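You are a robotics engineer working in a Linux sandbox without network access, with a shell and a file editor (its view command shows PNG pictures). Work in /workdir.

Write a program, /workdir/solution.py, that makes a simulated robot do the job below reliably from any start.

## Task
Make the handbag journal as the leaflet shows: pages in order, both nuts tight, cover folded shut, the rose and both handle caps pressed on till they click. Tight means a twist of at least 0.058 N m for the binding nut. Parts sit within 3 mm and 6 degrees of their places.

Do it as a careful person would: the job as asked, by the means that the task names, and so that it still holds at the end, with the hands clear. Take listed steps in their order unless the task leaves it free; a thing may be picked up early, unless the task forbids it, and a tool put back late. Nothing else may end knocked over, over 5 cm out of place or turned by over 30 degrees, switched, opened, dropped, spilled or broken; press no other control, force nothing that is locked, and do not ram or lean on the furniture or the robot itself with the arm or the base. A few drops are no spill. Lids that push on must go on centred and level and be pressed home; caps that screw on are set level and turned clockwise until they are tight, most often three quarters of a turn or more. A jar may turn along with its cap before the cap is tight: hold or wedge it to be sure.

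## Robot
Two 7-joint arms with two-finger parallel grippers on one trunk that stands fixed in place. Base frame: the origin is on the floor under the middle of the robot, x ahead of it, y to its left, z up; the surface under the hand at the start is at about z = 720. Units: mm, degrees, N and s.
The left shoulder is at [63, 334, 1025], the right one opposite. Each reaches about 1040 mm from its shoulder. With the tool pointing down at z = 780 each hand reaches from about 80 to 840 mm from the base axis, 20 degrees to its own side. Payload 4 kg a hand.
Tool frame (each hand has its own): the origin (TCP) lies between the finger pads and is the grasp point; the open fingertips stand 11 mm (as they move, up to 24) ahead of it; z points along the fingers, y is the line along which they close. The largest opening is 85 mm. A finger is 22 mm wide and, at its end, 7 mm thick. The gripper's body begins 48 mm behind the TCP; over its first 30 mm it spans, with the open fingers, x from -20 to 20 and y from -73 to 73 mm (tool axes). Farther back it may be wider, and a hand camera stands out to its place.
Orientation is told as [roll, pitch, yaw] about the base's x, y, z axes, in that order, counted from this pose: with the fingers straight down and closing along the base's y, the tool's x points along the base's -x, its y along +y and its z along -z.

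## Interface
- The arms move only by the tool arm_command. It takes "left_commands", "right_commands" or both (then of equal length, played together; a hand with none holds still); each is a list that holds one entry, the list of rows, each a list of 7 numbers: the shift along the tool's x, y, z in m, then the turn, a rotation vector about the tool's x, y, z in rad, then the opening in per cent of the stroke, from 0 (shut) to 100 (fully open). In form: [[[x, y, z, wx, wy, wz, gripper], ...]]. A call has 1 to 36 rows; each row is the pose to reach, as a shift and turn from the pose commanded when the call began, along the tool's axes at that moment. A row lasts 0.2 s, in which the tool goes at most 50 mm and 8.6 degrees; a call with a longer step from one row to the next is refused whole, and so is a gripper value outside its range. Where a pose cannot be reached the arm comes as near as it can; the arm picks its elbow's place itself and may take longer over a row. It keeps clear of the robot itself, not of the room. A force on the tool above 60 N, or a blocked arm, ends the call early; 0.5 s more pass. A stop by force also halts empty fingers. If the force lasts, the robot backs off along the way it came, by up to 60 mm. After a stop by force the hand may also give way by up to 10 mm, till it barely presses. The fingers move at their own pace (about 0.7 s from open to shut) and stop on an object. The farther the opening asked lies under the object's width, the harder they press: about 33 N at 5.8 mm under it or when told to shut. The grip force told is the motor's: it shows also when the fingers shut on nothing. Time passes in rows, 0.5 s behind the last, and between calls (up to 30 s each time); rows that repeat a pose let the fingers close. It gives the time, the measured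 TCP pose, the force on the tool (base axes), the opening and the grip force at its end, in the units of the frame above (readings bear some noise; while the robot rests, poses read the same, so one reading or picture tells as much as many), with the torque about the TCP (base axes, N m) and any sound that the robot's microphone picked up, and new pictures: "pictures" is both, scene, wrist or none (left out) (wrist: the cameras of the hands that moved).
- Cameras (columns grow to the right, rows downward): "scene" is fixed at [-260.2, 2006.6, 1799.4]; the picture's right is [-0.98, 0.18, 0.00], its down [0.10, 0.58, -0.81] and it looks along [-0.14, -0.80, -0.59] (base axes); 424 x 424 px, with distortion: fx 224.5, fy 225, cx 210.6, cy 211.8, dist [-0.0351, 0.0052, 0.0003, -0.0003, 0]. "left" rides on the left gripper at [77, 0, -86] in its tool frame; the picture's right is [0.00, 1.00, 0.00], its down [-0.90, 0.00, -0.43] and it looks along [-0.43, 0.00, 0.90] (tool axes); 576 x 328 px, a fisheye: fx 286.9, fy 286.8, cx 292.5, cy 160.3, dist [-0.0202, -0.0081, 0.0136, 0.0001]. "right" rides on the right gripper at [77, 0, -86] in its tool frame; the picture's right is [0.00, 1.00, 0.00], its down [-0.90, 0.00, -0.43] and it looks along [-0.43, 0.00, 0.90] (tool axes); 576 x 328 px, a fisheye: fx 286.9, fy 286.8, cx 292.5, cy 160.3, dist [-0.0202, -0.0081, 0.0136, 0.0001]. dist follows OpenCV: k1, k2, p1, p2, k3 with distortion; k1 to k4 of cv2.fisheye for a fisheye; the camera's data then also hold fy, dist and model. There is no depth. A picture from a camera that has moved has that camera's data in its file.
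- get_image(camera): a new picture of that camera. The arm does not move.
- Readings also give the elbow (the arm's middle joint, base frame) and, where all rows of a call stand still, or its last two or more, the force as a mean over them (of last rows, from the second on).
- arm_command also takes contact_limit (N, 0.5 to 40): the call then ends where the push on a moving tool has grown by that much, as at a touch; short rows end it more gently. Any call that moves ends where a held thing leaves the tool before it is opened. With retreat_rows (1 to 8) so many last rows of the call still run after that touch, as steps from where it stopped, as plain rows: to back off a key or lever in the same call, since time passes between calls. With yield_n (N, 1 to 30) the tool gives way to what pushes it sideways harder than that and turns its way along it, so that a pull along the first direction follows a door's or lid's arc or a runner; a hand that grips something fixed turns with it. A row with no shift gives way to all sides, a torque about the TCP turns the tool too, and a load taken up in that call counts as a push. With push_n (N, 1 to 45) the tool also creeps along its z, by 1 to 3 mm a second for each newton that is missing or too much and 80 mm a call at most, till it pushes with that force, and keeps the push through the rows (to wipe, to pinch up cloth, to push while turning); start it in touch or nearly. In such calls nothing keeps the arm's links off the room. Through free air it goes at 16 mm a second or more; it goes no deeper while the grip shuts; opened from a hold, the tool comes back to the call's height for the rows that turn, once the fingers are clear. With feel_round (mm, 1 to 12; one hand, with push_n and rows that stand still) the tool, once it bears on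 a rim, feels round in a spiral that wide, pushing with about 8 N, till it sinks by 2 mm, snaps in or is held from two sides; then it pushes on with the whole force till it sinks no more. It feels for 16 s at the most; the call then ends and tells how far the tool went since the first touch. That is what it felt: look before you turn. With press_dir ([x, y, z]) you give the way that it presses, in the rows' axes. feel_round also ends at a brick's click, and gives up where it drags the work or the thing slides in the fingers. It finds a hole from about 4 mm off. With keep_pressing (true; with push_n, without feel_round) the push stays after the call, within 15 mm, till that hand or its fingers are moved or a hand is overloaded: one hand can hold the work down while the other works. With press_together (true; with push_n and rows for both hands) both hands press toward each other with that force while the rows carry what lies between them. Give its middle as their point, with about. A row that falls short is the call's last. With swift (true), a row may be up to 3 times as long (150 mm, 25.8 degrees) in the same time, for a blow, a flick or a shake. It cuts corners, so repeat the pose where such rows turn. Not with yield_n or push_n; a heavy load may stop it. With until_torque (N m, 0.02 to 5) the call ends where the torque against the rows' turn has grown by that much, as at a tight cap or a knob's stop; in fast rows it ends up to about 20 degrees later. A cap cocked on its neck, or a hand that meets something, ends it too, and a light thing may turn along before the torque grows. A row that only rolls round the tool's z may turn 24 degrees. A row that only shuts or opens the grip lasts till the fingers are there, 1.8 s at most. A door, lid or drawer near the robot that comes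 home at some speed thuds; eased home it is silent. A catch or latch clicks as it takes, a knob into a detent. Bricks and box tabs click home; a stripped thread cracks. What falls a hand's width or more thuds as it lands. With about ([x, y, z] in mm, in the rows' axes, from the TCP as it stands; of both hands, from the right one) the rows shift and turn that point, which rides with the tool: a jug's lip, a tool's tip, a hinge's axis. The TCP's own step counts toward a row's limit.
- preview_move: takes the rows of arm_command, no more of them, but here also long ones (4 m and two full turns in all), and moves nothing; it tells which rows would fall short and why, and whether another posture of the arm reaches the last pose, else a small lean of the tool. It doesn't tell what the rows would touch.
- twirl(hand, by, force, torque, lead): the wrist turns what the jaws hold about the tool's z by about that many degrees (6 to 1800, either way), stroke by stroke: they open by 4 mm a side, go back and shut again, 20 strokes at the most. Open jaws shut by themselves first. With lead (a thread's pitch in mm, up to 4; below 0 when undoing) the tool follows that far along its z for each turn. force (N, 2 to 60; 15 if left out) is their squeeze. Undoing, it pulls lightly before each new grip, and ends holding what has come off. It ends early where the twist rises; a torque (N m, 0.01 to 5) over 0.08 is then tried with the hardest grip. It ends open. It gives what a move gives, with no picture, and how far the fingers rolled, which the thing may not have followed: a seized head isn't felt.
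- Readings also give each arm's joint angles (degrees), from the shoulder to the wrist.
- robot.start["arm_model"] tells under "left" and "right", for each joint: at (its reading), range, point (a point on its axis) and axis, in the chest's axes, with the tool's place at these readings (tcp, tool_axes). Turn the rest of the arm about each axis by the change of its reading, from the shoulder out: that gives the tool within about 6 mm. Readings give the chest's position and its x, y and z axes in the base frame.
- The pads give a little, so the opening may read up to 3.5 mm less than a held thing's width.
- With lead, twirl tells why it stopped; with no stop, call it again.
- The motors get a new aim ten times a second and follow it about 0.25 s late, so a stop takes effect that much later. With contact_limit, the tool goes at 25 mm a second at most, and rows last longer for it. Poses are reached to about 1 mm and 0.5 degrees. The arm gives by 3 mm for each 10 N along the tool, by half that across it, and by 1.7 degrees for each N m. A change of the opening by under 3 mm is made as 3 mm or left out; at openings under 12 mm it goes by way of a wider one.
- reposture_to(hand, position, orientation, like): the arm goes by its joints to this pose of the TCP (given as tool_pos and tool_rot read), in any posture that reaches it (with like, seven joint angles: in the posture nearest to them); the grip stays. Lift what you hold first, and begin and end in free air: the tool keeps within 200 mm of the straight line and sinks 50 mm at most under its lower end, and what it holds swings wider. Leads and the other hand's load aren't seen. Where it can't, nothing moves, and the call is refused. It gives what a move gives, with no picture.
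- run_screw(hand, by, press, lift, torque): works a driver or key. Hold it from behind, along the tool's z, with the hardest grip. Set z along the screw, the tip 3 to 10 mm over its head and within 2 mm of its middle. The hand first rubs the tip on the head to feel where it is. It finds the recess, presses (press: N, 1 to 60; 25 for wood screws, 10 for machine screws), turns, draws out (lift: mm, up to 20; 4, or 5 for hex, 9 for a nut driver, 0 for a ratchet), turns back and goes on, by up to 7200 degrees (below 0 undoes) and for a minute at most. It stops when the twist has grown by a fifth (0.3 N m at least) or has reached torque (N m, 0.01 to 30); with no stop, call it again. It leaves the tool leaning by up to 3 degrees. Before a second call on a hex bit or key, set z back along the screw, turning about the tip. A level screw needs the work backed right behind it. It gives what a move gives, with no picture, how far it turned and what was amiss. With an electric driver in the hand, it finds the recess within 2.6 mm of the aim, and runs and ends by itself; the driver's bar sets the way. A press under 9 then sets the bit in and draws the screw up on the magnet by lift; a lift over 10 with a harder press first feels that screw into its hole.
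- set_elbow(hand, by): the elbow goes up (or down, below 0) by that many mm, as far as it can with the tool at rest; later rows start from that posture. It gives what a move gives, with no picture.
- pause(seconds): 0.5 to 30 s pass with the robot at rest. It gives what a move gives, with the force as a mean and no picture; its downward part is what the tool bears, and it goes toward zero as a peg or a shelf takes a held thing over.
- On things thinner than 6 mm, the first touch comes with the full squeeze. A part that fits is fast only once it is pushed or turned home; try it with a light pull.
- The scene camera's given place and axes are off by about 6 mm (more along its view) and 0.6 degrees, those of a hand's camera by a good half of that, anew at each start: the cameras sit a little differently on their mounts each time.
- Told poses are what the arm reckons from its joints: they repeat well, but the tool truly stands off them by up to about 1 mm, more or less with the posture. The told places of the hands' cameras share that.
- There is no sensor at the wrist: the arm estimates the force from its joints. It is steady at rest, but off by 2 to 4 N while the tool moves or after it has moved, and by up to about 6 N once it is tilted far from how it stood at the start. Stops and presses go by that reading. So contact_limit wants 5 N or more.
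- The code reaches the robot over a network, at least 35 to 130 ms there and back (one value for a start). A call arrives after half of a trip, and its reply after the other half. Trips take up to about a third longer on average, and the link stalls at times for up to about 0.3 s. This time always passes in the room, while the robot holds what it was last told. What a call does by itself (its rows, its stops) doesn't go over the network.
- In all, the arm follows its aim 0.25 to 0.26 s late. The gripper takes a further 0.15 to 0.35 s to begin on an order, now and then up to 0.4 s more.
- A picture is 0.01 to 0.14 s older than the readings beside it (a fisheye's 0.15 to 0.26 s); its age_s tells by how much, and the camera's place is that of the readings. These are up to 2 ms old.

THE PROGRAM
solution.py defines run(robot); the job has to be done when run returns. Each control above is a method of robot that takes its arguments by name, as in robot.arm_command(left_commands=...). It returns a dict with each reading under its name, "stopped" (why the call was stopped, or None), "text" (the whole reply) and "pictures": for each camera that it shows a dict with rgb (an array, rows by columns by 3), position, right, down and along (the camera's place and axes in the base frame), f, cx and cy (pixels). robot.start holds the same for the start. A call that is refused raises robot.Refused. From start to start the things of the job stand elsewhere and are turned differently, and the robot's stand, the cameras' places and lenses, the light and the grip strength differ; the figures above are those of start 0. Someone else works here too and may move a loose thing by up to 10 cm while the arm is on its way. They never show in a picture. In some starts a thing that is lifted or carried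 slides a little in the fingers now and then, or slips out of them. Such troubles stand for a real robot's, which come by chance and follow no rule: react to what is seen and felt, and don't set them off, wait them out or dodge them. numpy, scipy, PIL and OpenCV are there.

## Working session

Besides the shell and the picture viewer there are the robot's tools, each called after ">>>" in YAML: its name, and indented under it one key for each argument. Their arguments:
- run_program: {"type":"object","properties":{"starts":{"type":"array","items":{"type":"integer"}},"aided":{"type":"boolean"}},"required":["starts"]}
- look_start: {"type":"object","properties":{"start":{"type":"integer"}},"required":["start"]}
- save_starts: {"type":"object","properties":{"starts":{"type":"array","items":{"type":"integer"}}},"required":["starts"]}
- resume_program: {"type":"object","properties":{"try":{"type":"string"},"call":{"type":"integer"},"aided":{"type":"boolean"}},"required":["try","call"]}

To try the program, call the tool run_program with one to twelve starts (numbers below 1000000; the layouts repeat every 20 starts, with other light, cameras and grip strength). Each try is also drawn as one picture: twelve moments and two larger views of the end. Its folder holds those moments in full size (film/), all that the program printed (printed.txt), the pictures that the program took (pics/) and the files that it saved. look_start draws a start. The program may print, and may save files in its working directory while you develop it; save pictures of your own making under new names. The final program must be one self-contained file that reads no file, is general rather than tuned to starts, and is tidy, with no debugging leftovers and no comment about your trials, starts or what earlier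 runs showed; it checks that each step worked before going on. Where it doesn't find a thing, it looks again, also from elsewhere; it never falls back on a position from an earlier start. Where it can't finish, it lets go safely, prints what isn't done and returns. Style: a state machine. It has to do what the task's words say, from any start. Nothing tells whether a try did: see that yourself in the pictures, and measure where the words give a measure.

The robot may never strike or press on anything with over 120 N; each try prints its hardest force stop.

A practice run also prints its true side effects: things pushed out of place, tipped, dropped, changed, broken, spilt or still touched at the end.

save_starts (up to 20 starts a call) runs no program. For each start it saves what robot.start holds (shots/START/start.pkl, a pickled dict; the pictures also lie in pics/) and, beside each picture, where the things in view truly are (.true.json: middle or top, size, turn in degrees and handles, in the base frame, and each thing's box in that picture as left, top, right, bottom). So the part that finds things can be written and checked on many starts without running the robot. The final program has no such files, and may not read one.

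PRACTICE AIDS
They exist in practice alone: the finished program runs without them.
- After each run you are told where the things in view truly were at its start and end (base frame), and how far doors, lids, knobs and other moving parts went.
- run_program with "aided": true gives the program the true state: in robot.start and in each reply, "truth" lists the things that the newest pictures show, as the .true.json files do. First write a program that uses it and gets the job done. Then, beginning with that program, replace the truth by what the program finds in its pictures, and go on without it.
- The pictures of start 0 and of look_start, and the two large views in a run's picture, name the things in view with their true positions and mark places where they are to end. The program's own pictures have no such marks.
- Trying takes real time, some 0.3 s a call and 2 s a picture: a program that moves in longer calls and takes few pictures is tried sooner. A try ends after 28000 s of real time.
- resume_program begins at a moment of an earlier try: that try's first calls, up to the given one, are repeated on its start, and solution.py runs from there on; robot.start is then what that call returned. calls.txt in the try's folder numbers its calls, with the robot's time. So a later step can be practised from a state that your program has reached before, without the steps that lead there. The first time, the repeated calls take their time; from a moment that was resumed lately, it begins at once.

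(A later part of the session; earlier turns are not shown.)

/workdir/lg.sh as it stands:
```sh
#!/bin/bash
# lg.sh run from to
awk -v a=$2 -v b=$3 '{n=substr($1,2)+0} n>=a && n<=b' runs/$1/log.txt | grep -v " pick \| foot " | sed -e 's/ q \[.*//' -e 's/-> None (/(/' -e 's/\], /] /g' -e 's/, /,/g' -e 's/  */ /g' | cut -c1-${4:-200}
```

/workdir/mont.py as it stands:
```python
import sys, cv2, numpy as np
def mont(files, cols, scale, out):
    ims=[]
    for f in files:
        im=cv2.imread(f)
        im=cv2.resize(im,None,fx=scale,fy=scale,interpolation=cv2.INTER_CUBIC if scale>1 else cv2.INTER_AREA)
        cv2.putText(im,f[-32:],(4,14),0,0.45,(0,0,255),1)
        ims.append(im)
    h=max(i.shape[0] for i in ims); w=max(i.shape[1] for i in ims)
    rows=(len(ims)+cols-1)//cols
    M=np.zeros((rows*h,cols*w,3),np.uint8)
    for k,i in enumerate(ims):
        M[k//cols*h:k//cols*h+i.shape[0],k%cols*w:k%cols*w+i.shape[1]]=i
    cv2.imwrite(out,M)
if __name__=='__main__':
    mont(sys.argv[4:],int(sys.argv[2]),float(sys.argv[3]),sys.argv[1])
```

>>> run_program:
  starts: [6,7,0,11,16,18,13]

```text
start 6: the program ran to its end; ended at 557 s after 312 calls; force stops 0; side effects: none; picture: runs/024_start6/film.png
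truly, at the start (base frame, mm): journal cover middle [512.0, 49.0, 753.0], turned -90.0 degrees; board page middle [347.0, 70.0, 735.0], turned -90.0 degrees; board page middle [347.0, -115.0, 735.0], turned -90.0 degrees; board page middle [347.0, 255.0, 735.0], turned -90.0 degrees; board page middle [347.0, -22.0, 735.0], turned -90.0 degrees; board page middle [347.0, 163.0, 735.0], turned -90.0 degrees; bead handle middle [492.0, -233.0, 738.0], turned -90.0 degrees; binding nut middle [339.0, 335.0, 730.0], turned 73.0 degrees; binding nut middle [590.0, 316.0, 730.0], turned -96.0 degrees; rose button middle [308.0, 392.0, 732.0], turned 0.0 degrees; handle cap middle [263.0, -363.0, 726.0], turned -38.0 degrees; handle cap middle [294.0, -292.0, 732.0], turned 83.0 degrees; journal cover flap middle [512.0, -58.0, 735.0], turned to -0.0 degrees (shut 90.0, open 0.0); journal cover top strip middle [512.0, -16.0, 735.0], turned to -0.0 degrees (shut 90.0, open 0.0); journal cover front panel middle [512.0, 172.0, 735.0], turned to -0.0 degrees (shut 90.0, open 0.0); handle rest middle [492.0, -246.0, 730.0], turned -90.0 degrees
truly, at the end (base frame, mm): journal cover middle [504.0, 54.0, 753.0], turned -88.0 degrees; bead handle middle [507.0, -28.0, 739.0], turned -88.0 degrees; binding nut middle [340.0, 335.0, 730.0], turned 73.0 degrees; binding nut middle [591.0, 316.0, 730.0], turned -96.0 degrees; rose button middle [505.0, 32.0, 769.0], turned 71.0 degrees; handle cap middle [564.0, 1.0, 740.0], turned -89.0 degrees; journal cover top strip middle [506.0, 3.0, 749.0], turned to 89.2 degrees (shut 90.0, open 0.0); journal cover flap middle [505.0, 31.0, 763.0], turned to 90.3 degrees (shut 90.0, open 0.0); journal cover front panel middle [504.0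, 57.0, 761.0], turned to 86.5 degrees (shut 90.0, open 0.0); pressing block middle [515.0, 68.0, 730.0], turned -90.0 degrees; journal cover spine middle [503.0, 104.0, 748.0], turned to 93.1 degrees (shut 90.0, open 0.0); project board middle [442.0, 70.0, 723.0], turned -90.0 degrees; handbag journal leaflet middle [749.0, -25.0, 853.0], turned -90.0 degrees; handle rest middle [492.0, -246.0, 730.0], turned -90.0 degrees; page rest middle [347.0, 66.0, 730.0], turned -90.0 degrees
truly, parts that move: journal cover flap turns from 90 (shut) to 0 (open) degrees: -0 at the start, -0 to 98.8 on the way, 90.3 at the end; journal cover top strip turns from 90 (shut) to 0 (open) degrees: -0 at the start, -0.1 to 96.6 on the way, 89.2 at the end; journal cover front panel turns from 90 (shut) to 0 (open) degrees: -0 at the start, -0 to 93.9 on the way, 86.5 at the end; journal cover spine turns from 90 (shut) to 0 (open) degrees: 0 at the start, 0 to 101.8 on the way, 93.1 at the end
SURVEY@0 SEAT_COVE@2 CALIBRATE@3 SEAT_COVE@30 CALIBRATE@31 STACK_PAG@31 STACK_PAG@46 STACK_PAG@60 STACK_PAG@74 STACK_PAG@88 STACK_PAG@102 MAKE_ROOM@102 FOLD_FRON@117 FOLD_FLAP@160 PRESS_ROS@186 LAY_HANDL@211 PRESS_CAP@228 Trouble while pressing the caps on: the cap did not go on its post
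PRESS_CAP@250 Trouble while pressing the caps on: the cap did not click
PRESS_CAP@280 Trouble while pressing the caps on: the cap did not click
end 312 556.8 real 1195
QUIT

start 7: the program ran to its end; ended at 511 s after 297 calls; force stops 0; side effects: none; picture: runs/024_start7/film.png
truly, at the start (base frame, mm): journal cover middle [501.0, -74.0, 753.0], turned -89.0 degrees; board page middle [336.0, -56.0, 735.0], turned -89.0 degrees; board page middle [339.0, -241.0, 735.0], turned -89.0 degrees; board page middle [333.0, 129.0, 735.0], turned -89.0 degrees; board page middle [337.0, -148.0, 735.0], turned -89.0 degrees; board page middle [334.0, 37.0, 735.0], turned -89.0 degrees; bead handle middle [472.0, -311.0, 735.0], turned -44.0 degrees; binding nut middle [432.0, 294.0, 730.0], turned 74.0 degrees; binding nut middle [535.0, 270.0, 730.0], turned 159.0 degrees; rose button middle [446.0, 222.0, 732.0], turned 166.0 degrees; handle cap middle [251.0, -66.0, 726.0], turned -38.0 degrees; handle cap middle [292.0, -308.0, 732.0], turned 143.0 degrees; journal cover flap middle [503.0, -181.0, 735.0], turned to -0.0 degrees (shut 90.0, open 0.0); journal cover top strip middle [502.0, -139.0, 735.0], turned to -0.0 degrees (shut 90.0, open 0.0); handle rest middle [486.0, -369.0, 730.0], turned -89.0 degrees; journal cover front panel middle [499.0, 49.0, 735.0], turned to -0.0 degrees (shut 90.0, open 0.0)
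truly, at the end (base frame, mm): journal cover middle [502.0, -75.0, 753.0], turned -89.0 degrees; bead handle middle [491.0, -170.0, 739.0], turned -101.0 degrees; binding nut middle [432.0, 294.0, 730.0], turned 74.0 degrees; binding nut middle [535.0, 270.0, 730.0], turned 159.0 degrees; rose button middle [502.0, -97.0, 769.0], turned -118.0 degrees; handle cap middle [251.0, -66.0, 726.0], turned -38.0 degrees; handle cap middle [292.0, -308.0, 732.0], turned 143.0 degrees; journal cover top strip middle [502.0, -126.0, 749.0], turned to 89.2 degrees (shut 90.0, open 0.0); journal cover flap middle [502.0, -98.0, 763.0], turned to 90.3 degrees (shut 90.0, open 0.0); journal cover front panel middle [501.0, -72.0, 761.0], turned to 85.6 degrees (shut 90.0, open 0.0); pressing block middle [501.0, -57.0, 730.0], turned -89.0 degrees; journal cover spine middle [501.0, -25.0, 748.0], turned to 94.0 degrees (shut 90.0, open 0.0); project board middle [431.0, -54.0, 723.0], turned -89.0 degrees; handle rest middle [486.0, -369.0, 730.0], turned -89.0 degrees; page rest middle [336.0, -60.0, 730.0], turned -89.0 degrees; handbag journal leaflet middle [739.0, 49.0, 853.0], turned -94.0 degrees
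truly, parts that move: journal cover flap turns from 90 (shut) to 0 (open) degrees: -0 at the start, -0 to 93.7 on the way, 90.3 at the end; journal cover top strip turns from 90 (shut) to 0 (open) degrees: -0 at the start, -0.1 to 94.6 on the way, 89.2 at the end; journal cover front panel turns from 90 (shut) to 0 (open) degrees: -0 at the start, -0 to 99 on the way, 85.6 at the end; journal cover spine turns from 90 (shut) to 0 (open) degrees: 0 at the start, 0 to 101.9 on the way, 94 at the end
SURVEY@0 SEAT_COVE@2 CALIBRATE@3 SEAT_COVE@30 CALIBRATE@31 STACK_PAG@31 STACK_PAG@46 STACK_PAG@60 STACK_PAG@74 STACK_PAG@88 Trouble while stacking the pages: the left arm stopped: stopped in row 3 (left hand): the held thing left the tool; the commanded pose is now the measured one
STACK_PAG@97 STACK_PAG@111 MAKE_ROOM@111 MAKE_ROOM@133 FOLD_FRON@143 FOLD_FLAP@189 PRESS_ROS@213 LAY_HANDL@246 Trouble while laying the handle on its pins: the handle's eyelets are not down on both pins
LAY_HANDL@263 Trouble while laying the handle on its pins: the handle's eyelets are not down on both pins
LAY_HANDL@279 Trouble while laying the handle on its pins: the handle's eyelets are not down on both pins
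end 297 510.2 real 1097
QUIT

start 0: the program ran to its end; ended at 480 s after 282 calls; force stops 0; side effects: none; picture: runs/024_start0/film.png
truly, at the start (base frame, mm): journal cover middle [594.0, 155.0, 753.0], turned 91.0 degrees; board page middle [430.0, 55.0, 735.0], turned -88.0 degrees; board page middle [438.0, -130.0, 735.0], turned -88.0 degrees; board page middle [423.0, 239.0, 735.0], turned -88.0 degrees; board page middle [434.0, -38.0, 735.0], turned -88.0 degrees; board page middle [427.0, 147.0, 735.0], turned -88.0 degrees; bead handle middle [603.0, -210.0, 735.0], turned -134.0 degrees; binding nut middle [355.0, 300.0, 730.0], turned 81.0 degrees; binding nut middle [587.0, 418.0, 730.0], turned 59.0 degrees; rose button middle [547.0, 356.0, 732.0], turned 138.0 degrees; handle cap middle [439.0, -237.0, 732.0], turned 16.0 degrees; handle cap middle [382.0, -252.0, 732.0], turned 133.0 degrees; page rest middle [431.0, 51.0, 730.0], turned -88.0 degrees; project board middle [525.0, 58.0, 723.0], turned -88.0 degrees; journal cover front panel middle [597.0, 32.0, 735.0], turned to -0.0 degrees (shut 90.0, open 0.0); handle rest middle [588.0, -255.0, 730.0], turned -88.0 degrees
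truly, at the end (base frame, mm): journal cover middle [517.0, 260.0, 745.0], turned -154.0 degrees; board page middle [535.0, 270.0, 729.0], turned -154.0 degrees; board page middle [536.0, 270.0, 732.0], turned -154.0 degrees; board page middle [536.0, 269.0, 735.0], turned -154.0 degrees; board page middle [535.0, 269.0, 738.0], turned -154.0 degrees; board page middle [535.0, 269.0, 741.0], turned -154.0 degrees; bead handle middle [605.0, -275.0, 734.0], turned -133.0 degrees; binding nut middle [355.0, 300.0, 730.0], turned 81.0 degrees; rose button middle [595.0, 30.0, 740.0], turned -134.0 degrees; handle cap middle [383.0, -251.0, 732.0], turned 133.0 degrees; pressing block middle [597.0, 57.0, 730.0], turned -88.0 degrees; project board middle [526.0, 58.0, 723.0], turned -88.0 degrees; page rest middle [431.0, 51.0, 730.0], turned -88.0 degrees; journal cover flap middle [457.0, 231.0, 779.0], turned to 26.1 degrees (shut 90.0, open 0.0); journal cover top strip middle [465.0, 234.0, 739.0], turned to 60.7 degrees (shut 90.0, open 0.0); handbag journal leaflet middle [841.0, 98.0, 853.0], turned -91.0 degrees
truly, parts that move: journal cover front panel turns from 90 (shut) to 0 (open) degrees: -0 at the start, -0 to 99.4 on the way, 46.7 at the end; journal cover flap turns from 90 (shut) to 0 (open) degrees: -0 at the start, -0 to 49.4 on the way, 26.1 at the end; journal cover top strip turns from 90 (shut) to 0 (open) degrees: -0.1 at the start, -0.1 to 105.9 on the way, 60.7 at the end; journal cover spine turns from 90 (shut) to 0 (open) degrees: -0 at the start, -0 to 101.8 on the way, 59.8 at the end
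SURVEY@0 SEAT_COVE@3 SEAT_COVE@19 CALIBRATE@21 SEAT_COVE@48 CALIBRATE@49 STACK_PAG@49 STACK_PAG@64 STACK_PAG@78 STACK_PAG@92 STACK_PAG@106 STACK_PAG@120 MAKE_ROOM@120 MAKE_ROOM@143 FOLD_FRON@153 FOLD_FLAP@197 PRESS_ROS@225 Trouble while pressing the rose on: the rose did not go on its post
PRESS_ROS@247 Trouble while pressing the rose on: the rose did not click
PRESS_ROS@275 Trouble while pressing the rose on: the left arm stopped: out of reach
end 282 479.9 real 1009
QUIT

start 11: the program ran to its end; ended at 858 s after 411 calls; force stops 0; side effects: none; picture: runs/024_start11/film.png
truly, at the start (base frame, mm): journal cover middle [552.0, 64.0, 749.0], turned 71.0 degrees; board page middle [386.0, -105.0, 735.0], turned -88.0 degrees; board page middle [392.0, -290.0, 735.0], turned -88.0 degrees; board page middle [381.0, 80.0, 735.0], turned -88.0 degrees; board page middle [389.0, -197.0, 735.0], turned -88.0 degrees; board page middle [384.0, -12.0, 735.0], turned -88.0 degrees; bead handle middle [545.0, -259.0, 736.0], turned 145.0 degrees; binding nut middle [478.0, 222.0, 730.0], turned 143.0 degrees; binding nut middle [592.0, 230.0, 730.0], turned -149.0 degrees; rose button middle [377.0, 251.0, 732.0], turned 136.0 degrees; handle cap middle [357.0, -437.0, 732.0], turned -165.0 degrees; handle cap middle [314.0, -392.0, 726.0], turned -94.0 degrees; pressing block middle [551.0, -104.0, 730.0], turned -88.0 degrees; journal cover front panel middle [511.0, -53.0, 738.0], turned to -0.5 degrees (shut 90.0, open 0.0); project board middle [481.0, -102.0, 723.0], turned -88.0 degrees; journal cover spine middle [531.0, 3.0, 735.0], turned to 0.0 degrees (shut 90.0, open 0.0)
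truly, at the end (base frame, mm): journal cover middle [560.0, -88.0, 752.0], turned -101.0 degrees; board page middle [565.0, -68.0, 737.0], turned -101.0 degrees; board page middle [563.0, -68.0, 740.0], turned -101.0 degrees; board page middle [565.0, -67.0, 742.0], turned -101.0 degrees; board page middle [565.0, -67.0, 745.0], turned -100.0 degrees; board page middle [564.0, -67.0, 748.0], turned -100.0 degrees; bead handle middle [550.0, -418.0, 736.0], turned 147.0 degrees; binding nut middle [533.0, -43.0, 754.0], turned 172.0 degrees; binding nut middle [602.0, -56.0, 754.0], turned -112.0 degrees; rose button middle [536.0, -187.0, 740.0], turned 67.0 degrees; handle cap middle [357.0, -437.0, 732.0], turned -165.0 degrees; handle cap middle [314.0, -392.0, 726.0], turned -94.0 degrees; journal cover flap middle [548.0, -145.0, 784.0], turned to 54.1 degrees (shut 90.0, open 0.0); journal cover top strip middle [549.0, -146.0, 746.0], turned to 54.1 degrees (shut 90.0, open 0.0); pressing block middle [553.0, -104.0, 730.0], turned -88.0 degrees; project board middle [482.0, -102.0, 723.0], turned -88.0 degrees
truly, parts that move: journal cover front panel turns from 90 (shut) to 0 (open) degrees: -0.5 at the start, -0.5 to 98.3 on the way, 55.1 at the end; journal cover spine turns from 90 (shut) to 0 (open) degrees: 0 at the start, 0 to 97.1 on the way, 52.8 at the end; journal cover flap turns from 90 (shut) to 0 (open) degrees: 1.3 at the start, 0 to 99.4 on the way, 54.1 at the end; journal cover top strip turns from 90 (shut) to 0 (open) degrees: 2.8 at the start, -0.4 to 103.6 on the way, 54.1 at the end
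SURVEY@0 SEAT_COVE@4 SEAT_COVE@19 SEAT_COVE@37 CALIBRATE@39 SEAT_COVE@66 CALIBRATE@67 STACK_PAG@67 STACK_PAG@82 STACK_PAG@96 STACK_PAG@110 STACK_PAG@124 STACK_PAG@138 SET_NUTS@138 SET_NUTS@161 SET_NUTS@182 TIGHTEN_N@182 TIGHTEN_N@236 TIGHTEN_N@286 MAKE_ROOM@286 FOLD_FRON@298 FOLD_FLAP@340 PRESS_ROS@372 Trouble while pressing the rose on: the rose did not click
PRESS_ROS@402 Trouble while pressing the rose on: the left arm stopped: out of reach
PRESS_ROS@407 Trouble while pressing the rose on: the left arm stopped: stopped in row 6 (left hand): the arm was blocked (hand on the other arm); the commanded pose is now the measured one
end 411 857.6 real 2165
QUIT

start 16: the program ran to its end; ended at 775 s after 368 calls; force stops 0; side effects: hj cover flap is still touched; hj cover front is still touched; picture: runs/024_start16/film.png
truly, at the start (base frame, mm): journal cover middle [601.0, 44.0, 753.0], turned -88.0 degrees; board page middle [435.0, 60.0, 735.0], turned -88.0 degrees; board page middle [442.0, -125.0, 735.0], turned -88.0 degrees; board page middle [429.0, 245.0, 735.0], turned -88.0 degrees; board page middle [439.0, -33.0, 735.0], turned -88.0 degrees; board page middle [432.0, 152.0, 735.0], turned -88.0 degrees; bead handle middle [672.0, -263.0, 733.0], turned 130.0 degrees; binding nut middle [350.0, 351.0, 727.0], turned 85.0 degrees; binding nut middle [591.0, 284.0, 730.0], turned -130.0 degrees; rose button middle [414.0, 415.0, 732.0], turned -163.0 degrees; handle cap middle [516.0, -88.0, 732.0], turned -79.0 degrees; handle cap middle [384.0, -270.0, 732.0], turned 47.0 degrees; journal cover front panel middle [597.0, 167.0, 735.0], turned to -0.0 degrees (shut 90.0, open 0.0); journal cover spine middle [599.0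, 108.0, 735.0], turned to 0.0 degrees (shut 90.0, open 0.0); page rest middle [436.0, 56.0, 730.0], turned -88.0 degrees; project board middle [530.0, 63.0, 723.0], turned -88.0 degrees
truly, at the end (base frame, mm): journal cover middle [603.0, 56.0, 752.0], turned -90.0 degrees; bead handle middle [672.0, -263.0, 733.0], turned 130.0 degrees; rose button middle [414.0, 415.0, 732.0], turned -163.0 degrees; journal cover spine middle [603.0, 107.0, 747.0], turned to 86.1 degrees (shut 90.0, open 0.0); journal cover front panel middle [603.0, 62.0, 759.0], turned to 95.9 degrees (shut 90.0, open 0.0); journal cover top strip middle [603.0, 7.0, 748.0], turned to 100.6 degrees (shut 90.0, open 0.0); journal cover flap middle [603.0, 28.0, 783.0], turned to 31.3 degrees (shut 90.0, open 0.0); pressing block middle [602.0, 62.0, 730.0], turned -88.0 degrees; project board middle [531.0, 63.0, 723.0], turned -88.0 degrees; page rest middle [436.0, 56.0, 730.0], turned -88.0 degrees; handle rest middle [591.0, -251.0, 730.0], turned -88.0 degrees; handbag journal leaflet middle [842.0, 96.0, 853.0], turned -85.0 degrees
truly, parts that move: journal cover front panel turns from 90 (shut) to 0 (open) degrees: -0 at the start, -0 to 98.2 on the way, 95.9 at the end; journal cover spine turns from 90 (shut) to 0 (open) degrees: 0 at the start, 0 to 98.6 on the way, 86.1 at the end; journal cover top strip turns from 90 (shut) to 0 (open) degrees: -0 at the start, -0.5 to 103.4 on the way, 100.6 at the end; journal cover flap turns from 90 (shut) to 0 (open) degrees: -0 at the start, -0.1 to 53.1 on the way, 31.3 at the end
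SURVEY@0 SEAT_COVE@3 CALIBRATE@4 SEAT_COVE@31 CALIBRATE@32 STACK_PAG@32 STACK_PAG@47 STACK_PAG@61 STACK_PAG@75 STACK_PAG@89 STACK_PAG@103 SET_NUTS@103 SET_NUTS@126 SET_NUTS@181 TIGHTEN_N@181 TIGHTEN_N@235 TIGHTEN_N@285 MAKE_ROOM@285 FOLD_FRON@297 FOLD_FLAP@339 Trouble while folding the flap: the panel did not come along
end 368 775.2 real 1990
QUIT

start 18: the program ran to its end; ended at 899 s after 434 calls; force stops 0; side effects: none; picture: runs/024_start18/film.png
truly, at the start (base frame, mm): journal cover middle [635.0, 137.0, 753.0], turned 108.0 degrees; board page middle [480.0, 30.0, 735.0], turned -90.0 degrees; board page middle [480.0, -155.0, 735.0], turned -90.0 degrees; board page middle [480.0, 215.0, 735.0], turned -90.0 degrees; board page middle [480.0, -63.0, 735.0], turned -90.0 degrees; board page middle [480.0, 122.0, 735.0], turned -90.0 degrees; bead handle middle [667.0, -220.0, 735.0], turned 136.0 degrees; binding nut middle [611.0, 369.0, 730.0], turned 34.0 degrees; binding nut middle [695.0, 314.0, 730.0], turned -58.0 degrees; rose button middle [515.0, 373.0, 732.0], turned -138.0 degrees; handle cap middle [540.0, -217.0, 732.0], turned 176.0 degrees; handle cap middle [513.0, -370.0, 726.0], turned -175.0 degrees; journal cover flap middle [602.0, 239.0, 734.0], turned to -0.0 degrees (shut 90.0, open 0.0); journal cover top strip middle [615.0, 199.0, 735.0], turned to -0.1 degrees (shut 90.0, open 0.0); page rest middle [480.0, 26.0, 730.0], turned -90.0 degrees; handle rest middle [625.0, -286.0, 730.0], turned -90.0 degrees
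truly, at the end (base frame, mm): journal cover middle [645.0, 57.0, 752.0], turned -95.0 degrees; board page middle [648.0, 78.0, 737.0], turned -95.0 degrees; board page middle [648.0, 78.0, 740.0], turned -95.0 degrees; board page middle [648.0, 78.0, 742.0], turned -95.0 degrees; board page middle [648.0, 78.0, 745.0], turned -95.0 degrees; board page middle [647.0, 78.0, 748.0], turned -96.0 degrees; bead handle middle [666.0, -268.0, 736.0], turned 137.0 degrees; binding nut middle [614.0, 99.0, 754.0], turned 72.0 degrees; binding nut middle [683.0, 93.0, 754.0], turned -20.0 degrees; rose button middle [644.0, -2.0, 746.0], turned -45.0 degrees; journal cover flap middle [638.0, -28.0, 773.0], turned to 42.2 degrees (shut 90.0, open 0.0); journal cover top strip middle [640.0, -6.0, 741.0], turned to 27.0 degrees (shut 90.0, open 0.0); pressing block middle [647.0, 26.0, 730.0], turned -90.0 degrees; project board middle [575.0, 30.0, 723.0], turned -90.0 degrees; handle rest middle [625.0, -286.0, 730.0], turned -90.0 degrees; journal cover front panel middle [649.0, 103.0, 798.0], turned to 58.5 degrees (shut 90.0, open 0.0)
truly, parts that move: journal cover flap turns from 90 (shut) to 0 (open) degrees: -0 at the start, -15.3 to 77.5 on the way, 42.2 at the end; journal cover top strip turns from 90 (shut) to 0 (open) degrees: -0.1 at the start, -0.1 to 104.4 on the way, 27 at the end; journal cover spine turns from 90 (shut) to 0 (open) degrees: -0.1 at the start, -0.1 to 97.3 on the way, 56.3 at the end; journal cover front panel turns from 90 (shut) to 0 (open) degrees: -0 at the start, -0 to 98.7 on the way, 58.5 at the end
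SURVEY@0 SEAT_COVE@3 SEAT_COVE@19 CALIBRATE@21 SEAT_COVE@48 CALIBRATE@49 STACK_PAG@49 STACK_PAG@64 STACK_PAG@78 STACK_PAG@92 STACK_PAG@106 STACK_PAG@120 SET_NUTS@120 Trouble while setting the nuts on their posts: the fingers did not close on the part
SET_NUTS@136 SET_NUTS@160 SET_NUTS@181 TIGHTEN_N@181 TIGHTEN_N@235 TIGHTEN_N@285 MAKE_ROOM@285 MAKE_ROOM@309 FOLD_FRON@319 FOLD_FLAP@361 PRESS_ROS@393 Trouble while pressing the rose on: the rose did not click
PRESS_ROS@423 Trouble while pressing the rose on: the left arm stopped: stopped in row 13 (left hand): the arm was blocked (hand on the other arm); the commanded pose is now the measured one
PRESS_ROS@428 Trouble while pressing the rose on: the left arm stopped: out of reach
end 434 898.7 real 2192
QUIT

start 13: the program ran to its end; ended at 809 s after 398 calls; force stops 0; side effects: none; picture: runs/024_start13/film.png
truly, at the start (base frame, mm): journal cover middle [501.0, 95.0, 753.0], turned -88.0 degrees; board page middle [335.0, 111.0, 735.0], turned -88.0 degrees; board page middle [341.0, -74.0, 735.0], turned -88.0 degrees; board page middle [330.0, 295.0, 735.0], turned -88.0 degrees; board page middle [338.0, 18.0, 735.0], turned -88.0 degrees; board page middle [332.0, 203.0, 735.0], turned -88.0 degrees; bead handle middle [513.0, -286.0, 733.0], turned 55.0 degrees; binding nut middle [282.0, 381.0, 730.0], turned -58.0 degrees; binding nut middle [505.0, 471.0, 730.0], turned 74.0 degrees; rose button middle [312.0, 462.0, 732.0], turned -98.0 degrees; handle cap middle [289.0, -234.0, 732.0], turned 86.0 degrees; handle cap middle [320.0, -278.0, 732.0], turned 34.0 degrees; page rest middle [335.0, 107.0, 730.0], turned -88.0 degrees; journal cover flap middle [504.0,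 -12.0, 735.0], turned to -0.0 degrees (shut 90.0, open 0.0); journal cover top strip middle [503.0, 30.0, 735.0], turned to -0.0 degrees (shut 90.0, open 0.0); project board middle [430.0, 113.0, 723.0], turned -88.0 degrees
truly, at the end (base frame, mm): journal cover middle [440.0, 268.0, 750.0], turned -111.0 degrees; board page middle [447.0, 286.0, 732.0], turned -112.0 degrees; board page middle [447.0, 286.0, 735.0], turned -111.0 degrees; board page middle [447.0, 286.0, 738.0], turned -111.0 degrees; board page middle [448.0, 286.0, 741.0], turned -111.0 degrees; board page middle [448.0, 287.0, 744.0], turned -111.0 degrees; bead handle middle [513.0, -285.0, 733.0], turned 55.0 degrees; binding nut middle [422.0, 317.0, 747.0], turned -29.0 degrees; binding nut middle [487.0, 292.0, 747.0], turned 81.0 degrees; rose button middle [500.0, 78.0, 740.0], turned -37.0 degrees; pressing block middle [502.0, 113.0, 730.0], turned -88.0 degrees; project board middle [430.0, 114.0, 723.0], turned -88.0 degrees; page rest middle [335.0, 107.0, 730.0], turned -88.0 degrees; journal cover flap middle [413.0, 198.0, 788.0], turned to 23.3 degrees (shut 90.0, open 0.0); journal cover top strip middle [418.0, 212.0, 750.0], turned to 47.2 degrees (shut 90.0, open 0.0); handle rest middle [490.0, -201.0, 730.0], turned -88.0 degrees
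truly, parts that move: journal cover flap turns from 90 (shut) to 0 (open) degrees: -0 at the start, -0 to 56.8 on the way, 23.3 at the end; journal cover top strip turns from 90 (shut) to 0 (open) degrees: -0 at the start, -0.3 to 104.1 on the way, 47.2 at the end; journal cover front panel turns from 90 (shut) to 0 (open) degrees: -0 at the start, -0 to 98.6 on the way, 58.4 at the end; journal cover spine turns from 90 (shut) to 0 (open) degrees: 0 at the start, 0 to 100.7 on the way, 58.9 at the end
SURVEY@0 SEAT_COVE@2 CALIBRATE@3 SEAT_COVE@30 CALIBRATE@31 STACK_PAG@31 STACK_PAG@46 STACK_PAG@60 STACK_PAG@74 STACK_PAG@88 STACK_PAG@102 SET_NUTS@102 SET_NUTS@124 SET_NUTS@148 TIGHTEN_N@148 TIGHTEN_N@202 TIGHTEN_N@252 MAKE_ROOM@252 FOLD_FRON@264 FOLD_FLAP@306 PRESS_ROS@338 Trouble while pressing the rose on: the rose did not go on its post
PRESS_ROS@360 Trouble while pressing the rose on: the rose did not click
PRESS_ROS@391 Trouble while pressing the rose on: the left arm stopped: stopped in row 12 (left hand): the arm was blocked (arm near the other arm); the commanded pose is now the measured one
end 398 808.7 real 2136
QUIT
```

```bash
cd /workdir; ./lg.sh 024_start6 117 230 230
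```

```text
[117 226s] spot_handle V117 -> [([491.2,-184.5,736.0] 90.0,0.0),0.85]
[117 226s] fit_handle ['V117'] ([491.2,-184.5,736.0] 90.0,0.0) -> ([492.0,-184.9,735.8] 89.9,1.0)
[117 226s] == FOLD_FRONT real 230
[119 235s] fit_cover ['V119'] ([512.4,48.7,734.8] 90.1,0.0) -> ([512.3,48.6,734.8] 90.1,0.0)
[124 247s] right touch ([487.2,-11.1,749.5] 0.1,131.0) -> True ([487.3,-11.6,754.8] 0.1,130.8) w 0.0 F [-0.1,-1.2,3.5]
[124 247s] corner right -> [-44.4,24.88,1.33]
[131 262s] lead_panel done (([512.3,56.2,832.3] 0.0,131.2),'w',85.2,'F',[2.1,2.2,0.4] 'q',[-21,56,-43,104,-30,27,23]) (([487.2,-11.5,754.8] 0.1,130.6),'w',0.0,'F',[-0.7,-2.3,8.4] 'q',[0,57,-15,107,-80,36,67])
[132 262s] ! get_image taken
[133 262s] ! get_image taken
[137 267s] right touch ([487.3,-42.1,749.5] 0.1,131.0) -> True ([487.3,-41.4,754.8] 0.3,131.2) w 0.0 F [0.1,-1.1,3.8]
[137 267s] corner right -> [-74.33,25.1,1.22]
[139 269s] lead_panel done (([512.0,50.3,816.1] 0.0,131.3),'w',85.2,'F',[2.6,0.7,0.3] 'q',[-21,59,-43,104,-30,25,24]) (([487.3,-41.3,754.7] 0.4,131.0),'w',0.0,'F',[-1.5,-2.9,9.6] 'q',[-2,57,-13,108,-76,38,66])
[140 269s] ! get_image taken
[141 269s] ! get_image taken
[142 270s] lead_panel done (([512.2,63.1,813.6] -0.0,131.2),'w',64.5,'F',[2.2,0.7,1.5] 'q',[-22,59,-43,104,-30,25,25]) (([487.3,-41.3,754.7] 0.4,131.0),'w',0.0,'F',[-1.5,-2.9,9.6] 'q',[-2,57,-13,108,-76,38,66])
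[143 270s] ! get_image taken
[144 270s] ! get_image taken
[145 272s] lead_panel done (([512.3,73.5,808.4] 0.1,131.3),'w',42.5,'F',[3.8,2.9,0.5] 'q',[-23,59,-43,104,-29,26,26]) (([487.3,-41.3,754.7] 0.4,131.0),'w',0.0,'F',[-1.5,-2.9,9.6] 'q',[-2,57,-13,108,-76,38,66])
[146 272s] ! get_image taken
[147 272s] ! get_image taken
[148 273s] lead_panel done (([512.2,81.9,802.0] 0.0,131.3),'w',21.1,'F',[1.9,1.6,1.5] 'q',[-24,60,-42,104,-29,26,26]) (([487.3,-41.3,754.7] 0.4,131.0),'w',0.0,'F',[-1.5,-2.9,9.6] 'q',[-2,57,-13,108,-76,38,66])
[149 273s] ! get_image taken
[150 273s] ! get_image taken
[151 275s] lead_panel done (([511.9,88.9,793.9] 0.0,131.3),'w',0.0,'F',[3.1,0.4,0.9] 'q',[-25,61,-42,104,-28,26,27]) (([487.3,-41.3,754.7] 0.4,131.0),'w',0.0,'F',[-1.5,-2.9,9.6] 'q',[-2,57,-13,108,-76,38,66])
[152 275s] ! get_image taken
[153 275s] ! get_image taken
[154 276s] corner left -> [26.66,-0.17,37.81]
[155 278s] left touch ([512.2,90.8,775.1] 0.1,131.0) -> True ([512.4,91.1,782.7] 0.1,131.2) w 0.0 F [1.7,2.3,2.2]
[155 278s] corner left -> [27.02,-0.17,29.03]
[156 280s] corner left -> [31.32,0.05,27.83]
[157 282s] left touch ([512.2,95.5,775.1] 0.1,131.0) -> True ([512.1,95.3,779.8] 0.0,131.3) w 0.0 F [1.7,1.1,2.3]
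[157 282s] corner left -> [31.26,0.15,26.11]
[158 283s] close_panel done (([512.1,95.3,779.4] -0.0,131.1),'w',0.0,'F',[1.0,0.7,4.9] 'q',[-26,63,-42,104,-28,25,29]) (([487.3,-41.3,754.7] 0.4,131.0),'w',0.0,'F',[-1.5,-2.9,9.6] 'q',[-2,57,-13,108,-76,38,66])
[159 283s] ! get_image taken
[160 283s] ! get_image taken
[160 283s] == FOLD_FLAP real 466
[166 295s] lead_panel done (([512.1,95.3,779.4] -0.0,131.1),'w',0.0,'F',[1.0,0.7,4.9] 'q',[-26,63,-42,104,-28,25,29]) (([480.3,25.7,811.1] 0.1,130.8),'w',56.7,'F',[0.6,-0.3,3.5] 'q',[5,50,-16,108,-77,35,56])
[167 295s] ! get_image taken
[168 295s] ! get_image taken
[169 297s] lead_panel done (([512.1,95.3,779.4] -0.0,131.1),'w',0.0,'F',[1.0,0.7,4.9] 'q',[-26,63,-42,104,-28,25,29]) (([480.1,16.8,806.3] 0.0,130.8),'w',37.5,'F',[-0.4,-0.8,3.2] 'q',[4,50,-16,108,-77,36,57])
[170 297s] ! get_image taken
[171 297s] ! get_image taken
[172 298s] lead_panel done (([512.1,95.3,779.4] -0.0,131.1),'w',0.0,'F',[1.0,0.7,4.9] 'q',[-26,63,-42,104,-28,25,29]) (([480.3,9.2,799.8] 0.0,130.8),'w',18.3,'F',[-0.2,-0.6,4.1] 'q',[3,51,-15,108,-78,36,59])
[173 298s] ! get_image taken
[174 298s] ! get_image taken
[175 300s] lead_panel done (([512.1,95.3,779.4] -0.0,131.1),'w',0.0,'F',[1.0,0.7,4.9] 'q',[-26,63,-42,104,-28,25,29]) (([479.7,3.6,793.2] -0.0,130.8),'w',0.0,'F',[0.5,-2.5,2.3] 'q',[2,52,-15,109,-78,36,60])
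[176 300s] ! get_image taken
[177 300s] ! get_image taken
[178 301s] corner right -> [-29.38,32.12,40.23]
[179 303s] right touch ([480.2,3.5,778.0] 0.1,131.0) -> True ([480.7,2.8,786.0] -0.0,130.8) w 0.0 F [1.0,-2.5,2.8]
[179 303s] corner right -> [-29.98,31.49,32.53]
[180 305s] corner right -> [-34.48,32.0,31.73]
[181 306s] right touch ([480.2,-1.6,778.0] 0.1,131.0) -> True ([480.1,-1.7,781.9] 0.0,130.6) w 0.0 F [0.9,-0.7,3.3]
[181 306s] corner right -> [-34.41,32.06,28.48]
[182 307s] close_panel done (([512.1,95.3,779.4] -0.0,131.1),'w',0.0,'F',[1.0,0.7,4.9] 'q',[-26,63,-42,104,-28,25,29]) (([480.1,-1.3,781.7] 0.1,130.5),'w',0.0,'F',[0.3,-1.1,6.0] 'q',[1,54,-16,109,-79,36,63])
[183 307s] ! get_image taken
[184 307s] ! get_image taken
[184 307s] corner right -> [-33.98,32.09,28.31]
[186 311s] == PRESS_ROSE real 604
[192 322s] fit_part ['V189','V192'] rose [307.13,390.38,732.0] -> [([308.5,392.2,726.5] 0.0,0.0),0.64]
[192 322s] locate ['V189'] ([308.5,392.2,726.5] 0.0,0.0) -> [([308.5,392.2,726.5] 0.0,0.0),0.63]
[192 322s] locate ['V192'] ([308.5,392.2,726.5] 0.0,0.0) -> [([308.5,392.2,726.5] 0.0,0.0),0.65]
[195 327s] locate ['V195'] ([308.5,392.2,726.5] -165.0,0.0) -> [([308.2,392.5,726.5] -165.0,0.0),0.57]
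[195 327s] fit_edges ['V195','V189','V192'] -> [([308.5,392.3,726.3] -165.0,0.0),0.92]
[197 331s] left touch ([310.9,393.0,765.6] 15.0,174.0) ([310.9,393.0,752.6] 15.0,174.0) -> False ([311.0,393.0,752.8] 15.3,173.9) w 40.0 F [-0.1,1.5,-0.5]
[198 332s] left grip 0 ([311.0,392.9,752.9] 15.4,174.3) w 23.6 F [1.1,0.3,-0.7]
[200 338s] fit_held V200 rose ([512.8,26.9,805.8] -89.9,0.5) -> ([512.8,26.8,805.8] -89.9,0.5)
[200 338s] fit_bag V200 ([512.3,48.6,734.8] 90.1,0.0) -> ([512.9,49.6,734.8] 90.2,0.0)
[202 342s] left touch ([513.0,30.3,798.9] 90.6,174.3) ([513.0,30.3,787.9] 90.6,174.3) -> True ([513.4,29.9,791.1] 90.6,174.1) w 23.6 F [-0.5,2.5,4.1]
[203 345s] left push 12 ([513.8,29.7,790.9] 90.5,174.0) w 23.6 F [-2.0,3.6,12.3]
[204 347s] left push 19 ([514.2,29.4,791.0] 90.5,173.9) w 23.6 F [-3.9,4.8,19.0]
[205 350s] ! arm_command heard: snap
[205 350s] left push 25 ([514.3,28.3,783.8] 90.4,173.7) w 23.6 F [-6.2,3.4,23.9]
[206 351s] left push 3 ([514.2,28.4,783.9] 90.4,173.9) w 23.6 F [0.7,-1.8,3.4]
[207 353s] left grip 29.6 ([513.5,29.6,783.0] 90.4,174.0) w 30.1 F [0.5,-0.2,3.1]
[211 361s] == LAY_HANDLE real 846
[213 366s] fit_bag V213 ([512.6,49.4,734.7] 90.1,0.0) -> ([513.7,48.4,734.7] 89.9,0.0)
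[214 370s] spot_handle V214 -> [([492.0,-185.9,736.0] 90.0,0.0),0.84]
[214 370s] fit_handle ['V214'] ([492.0,-185.9,736.0] 90.0,0.0) -> ([491.9,-185.1,736.7] 89.9,0.3)
[216 374s] fit_handle ['V216','V214'] ([491.9,-185.1,736.7] 89.9,0.3) -> ([491.9,-184.8,736.4] 89.9,1.1)
[218 378s] right touch ([491.7,-282.4,773.6] -0.1,178.9) ([491.7,-282.4,757.6] -0.1,178.9) -> False ([492.5,-282.2,757.9] -0.1,178.8) w 27.9 F [0.0,0.4,0.9]
[219 379s] right grip 0 ([492.6,-282.0,758.4] -0.1,178.8) w 10.8 F [0.5,0.2,2.0]
[222 384s] fit_handle ['V222'] ([514.7,14.8,762.3] 89.8,0.3) -> ([515.9,14.6,761.5] 89.0,0.6)
[224 388s] right touch ([514.8,-83.2,774.6] 0.7,179.6) ([514.8,-83.2,759.6] 0.7,179.6) -> False ([515.0,-83.5,759.6] 0.8,179.7) w 10.8 F [0.7,0.3,0.4]
[225 389s] right grip 20.8 ([515.0,-83.5,759.6] 0.8,179.7) w 21.1 F [0.5,0.2,0.5]
[228 395s] fit_bag V228 ([513.7,48.4,734.7] 89.9,0.0) -> ([514.0,47.7,734.7] 90.0,0.0)
[228 395s] fit_handle ['V228'] ([514.0,13.7,737.7] 90.0,0.0) -> ([514.1,13.3,740.3] 90.1,2.1)
[228 395s] == PRESS_CAPS real 885
[229 399s] leads cap V229 [(1.18,295,-291),(0.96,270,-357),(0.65,326,25),(0.57,369,25),(0.55,423,-208)]
```

```bash
cd /workdir && for s in 0 7 11 13 16 18; do echo "--- $s"; awk '/FOLD_FRONT/{f=1} f' runs/024_start$s/log.txt | grep "corner\|fit_cover\|fit_bag\|==\|XX\|  ! arm" | head -30 | sed -e 's/\[[0-9]* [0-9]*s\] *//' -e 's/corner //; s/ -> //; s/fit_cover.*)(/cov(/; s/real.*//' | cut -c1-110 | tr '\n' ' '; echo; done
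```

```text
--- 0
== FOLD_FRONT  cov([596.1, 47.1, 735.0], 92.4, 0.0) right[-45.84, 24.47, 0.73] right[-74.95, 25.06, 0.73] left[26.45, -0.79, 37.03] left[26.55, -0.69, 29.23] left[31.57, -0.37, 28.03] left[31.67, -0.41, 28.03] left[34.56, -0.6, 27.63] left[34.76, -0.84, 26.43] == FOLD_FLAP  right[-29.67, 31.7, 40.0] right[-29.57, 31.63, 33.48] right[-34.87, 31.91, 32.08] right[-35.27, 31.79, 30.48] right[-37.87, 31.23, 29.81] right[-38.11, 31.18, 29.0] right[-37.97, 31.24, 28.83] == PRESS_ROSE  fit_bag V239 ([596.1, 47.1, 735.0], 92.4, 0.0)([596.8, 48.9, 735.0], 92.0, 0.0) XX Trouble the rose did not go on its post == PRESS_ROSE  fit_bag V261 ([596.8, 48.9, 735.0], 92.0, 0.0)([595.1, 52.5, 735.0], 91.0, 0.0) XX Trouble the rose did not click == PRESS_ROSE  ! arm_command left hand out of reach, approached as far as the arm can: row 5 (row 5: the arm would meet the o XX Trouble the left arm stopped: out of reach 
--- 7
== FOLD_FRONT  cov([500.6, -74.2, 735.2], 91.2, 0.0) right[-44.23, 24.93, 1.43] right[-75.55, 24.68, 1.33] left[27.64, -1.03, 37.0] left[27.81, -0.93, 29.03] left[32.61, -1.09, 28.13] left[32.67, -1.03, 26.66] left[35.28, -0.91, 26.46] left[35.48, -0.86, 26.74] left[25.59, -0.4, 25.64] left[25.18, -0.72, 25.36] == FOLD_FLAP  right[-29.28, 31.22, 39.83] right[-29.55, 31.03, 27.66] right[-29.45, 30.99, 27.66] == PRESS_ROSE  fit_bag V227 ([500.6, -74.2, 735.2], 91.2, 0.0)([499.9, -73.5, 735.2], 91.1, 0.0) ! arm_command heard: snap == LAY_HANDLE  fit_bag V248 ([500.6, -72.9, 734.8], 91.3, 0.0)([502.2, -74.5, 734.8], 91.0, 0.0) fit_bag V263 ([502.2, -74.5, 734.8], 91.0, 0.0)([503.1, -79.6, 734.8], 86.7, 0.0) XX Trouble the handle's eyelets are not down on both pins == LAY_HANDLE  fit_bag V264 ([503.1, -79.6, 734.8], 86.7, 0.0)([505.8, -84.0, 734.8], 83.2, 0.0)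 fit_bag V279 ([505.8, -84.0, 734.8], 83.2, 0.0)([507.1, -90.1, 734.8], 79.0, 0.0) XX Trouble the handle's eyelets are not down on both pins == LAY_HANDLE  fit_bag V280 ([507.1, -90.1, 734.8], 79.0, 0.0)([506.9, -89.8, 734.8], 78.9, 0.0) fit_bag V295 ([506.9, -89.8, 734.8], 78.9, 0.0)([507.2, -90.0, 734.8], 78.9, 0.0) 
--- 11
== FOLD_FRONT  cov([552.3, -116.1, 735.1], 93.0, 0.0) right[-43.92, 25.28, 1.31] right[-75.74, 24.65, 0.99] left[26.18, 0.05, 37.07] left[26.66, -0.38, 28.87] left[31.18, -0.21, 27.87] left[31.19, -0.51, 25.84] == FOLD_FLAP  right[-30.17, 31.57, 39.43] right[-30.09, 31.84, 33.69] right[-35.64, 31.74, 32.46] right[-35.32, 31.52, 30.99] right[-38.72, 31.51, 30.09] right[-38.71, 31.64, 29.79] right[-30.66, 31.07, 29.56] right[-30.63, 31.1, 29.59] right[-36.47, 32.42, 28.09] right[-37.32, 30.83, 26.61] right[-37.52, 30.74, 25.81] == PRESS_ROSE  fit_bag V386 ([552.3, -116.1, 735.1], 93.0, 0.0)None fit_bag V387 ([552.3, -116.1, 735.1], 93.0, 0.0)([547.0, -115.3, 735.1], 96.5, 0.0) XX Trouble the rose did not click == PRESS_ROSE  ! arm_command left hand out of reach, approached as far as the arm can: row 12 (row 12: the arm would meet the XX Trouble the left arm stopped: out of reach == PRESS_ROSE  ! arm_command left hand out of reach, approached as far as the arm can: row 5 (row 5: the arm would meet the o XX Trouble the left arm stopped: stopped in row 6 (left hand): the arm was blocked (hand on the other arm); th 
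--- 13
== FOLD_FRONT  cov([500.6, 93.9, 735.0], 92.5, 0.0) right[-43.77, 24.47, 1.0] right[-74.86, 24.83, 1.31] left[26.65, -0.27, 36.5] left[26.66, 0.03, 29.0] left[31.86, -0.0, 27.8] left[31.99, -0.11, 25.98] == FOLD_FLAP  right[-29.4, 31.67, 39.41] right[-29.4, 31.77, 34.01] right[-34.5, 31.93, 32.41] right[-34.4, 31.99, 32.09] right[-37.65, 32.09, 30.95] right[-37.46, 32.12, 30.74] right[-29.35, 30.68, 30.31] right[-29.28, 30.64, 30.26] right[-35.41, 31.71, 29.43] right[-35.01, 31.63, 28.79] right[-34.92, 31.52, 28.09] == PRESS_ROSE  fit_bag V352 ([500.6, 93.9, 735.0], 92.5, 0.0)([501.9, 101.9, 735.0], 92.2, 0.0) XX Trouble the rose did not go on its post == PRESS_ROSE  fit_bag V374 ([501.9, 101.9, 735.0], 92.2, 0.0)None fit_bag V375 ([501.9, 101.9, 735.0], 92.2, 0.0)None fit_bag V376 ([501.9, 101.9, 735.0], 92.2, 0.0)([497.9, 100.6, 735.0], 94.0, 0.0) XX Trouble the rose did not click == PRESS_ROSE  ! arm_command left hand out of reach, approached as far as the arm can: row 11 (row 11: the arm would meet the 
--- 16
== FOLD_FRONT  cov([600.8, 45.3, 735.1], 92.5, 0.0) right[-42.74, 25.08, 1.59] right[-75.01, 24.28, 1.59] left[27.47, 0.61, 37.01] left[28.25, 0.08, 28.61] left[33.06, 0.3, 27.91] left[33.35, -0.15, 26.01] == FOLD_FLAP  right[-28.93, 31.96, 39.29] right[-28.33, 31.97, 34.57] right[-33.73, 32.2, 33.47] right[-34.1, 32.24, 31.91] right[-37.01, 31.93, 30.81] right[-37.27, 31.91, 30.46] right[-26.36, 32.07, 30.16] right[-26.46, 32.03, 30.08] right[-34.7, 31.89, 28.35] XX Trouble the panel did not come along 
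--- 18
== FOLD_FRONT  cov([646.1, 4.9, 735.1], 90.9, 0.0) right[-43.93, 25.11, 1.03] right[-75.17, 25.35, 1.36] left[26.47, -0.07, 36.65] left[26.47, 0.33, 28.75] left[31.58, 0.6, 28.05] left[31.64, 0.23, 25.88] == FOLD_FLAP  right[-29.97, 32.39, 38.27] right[-30.3, 32.26, 34.23] right[-35.61, 31.85, 33.03] right[-35.58, 31.38, 32.05] right[-38.23, 32.26, 31.18] right[-38.27, 32.26, 30.65] right[-29.67, 31.98, 30.35] right[-29.54, 32.02, 30.38] right[-34.97, 32.41, 30.15] right[-34.94, 32.15, 29.18] right[-34.81, 32.01, 29.01] == PRESS_ROSE  fit_bag V407 ([646.1, 4.9, 735.1], 90.9, 0.0)None fit_bag V408 ([646.1, 4.9, 735.1], 90.9, 0.0)([648.5, 5.5, 735.1], 92.6, 0.0) XX Trouble the rose did not click == PRESS_ROSE  ! arm_command left hand out of reach, approached as far as the arm can: row 12 (row 12: the arm would meet the XX Trouble the left arm stopped: stopped in row 13 (left hand): the arm was blocked (hand on the other arm); t == PRESS_ROSE  ! arm_command stops so far: 1 ! arm_command stops so far: 1 
```

```bash
cd /workdir && python3 mont.py view/a.png 3 1 $(for s in 6 11 16; do ls runs/024_start$s/peek*close_panel_left.jpg | head -1; done) $(for s in 6 11 16; do ls runs/024_start$s/peek*close_panel_right.jpg | head -1; done) $(for s in 6 11; do ls runs/024_start$s/peek*close_panel_left.jpg | tail -1; done) runs/024_start16/peek*quit_left.jpg $(for s in 6 11; do ls runs/024_start$s/peek*close_panel_right.jpg | tail -1; done) runs/024_start16/peek*quit_right.jpg
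```

```text
(no output)
```

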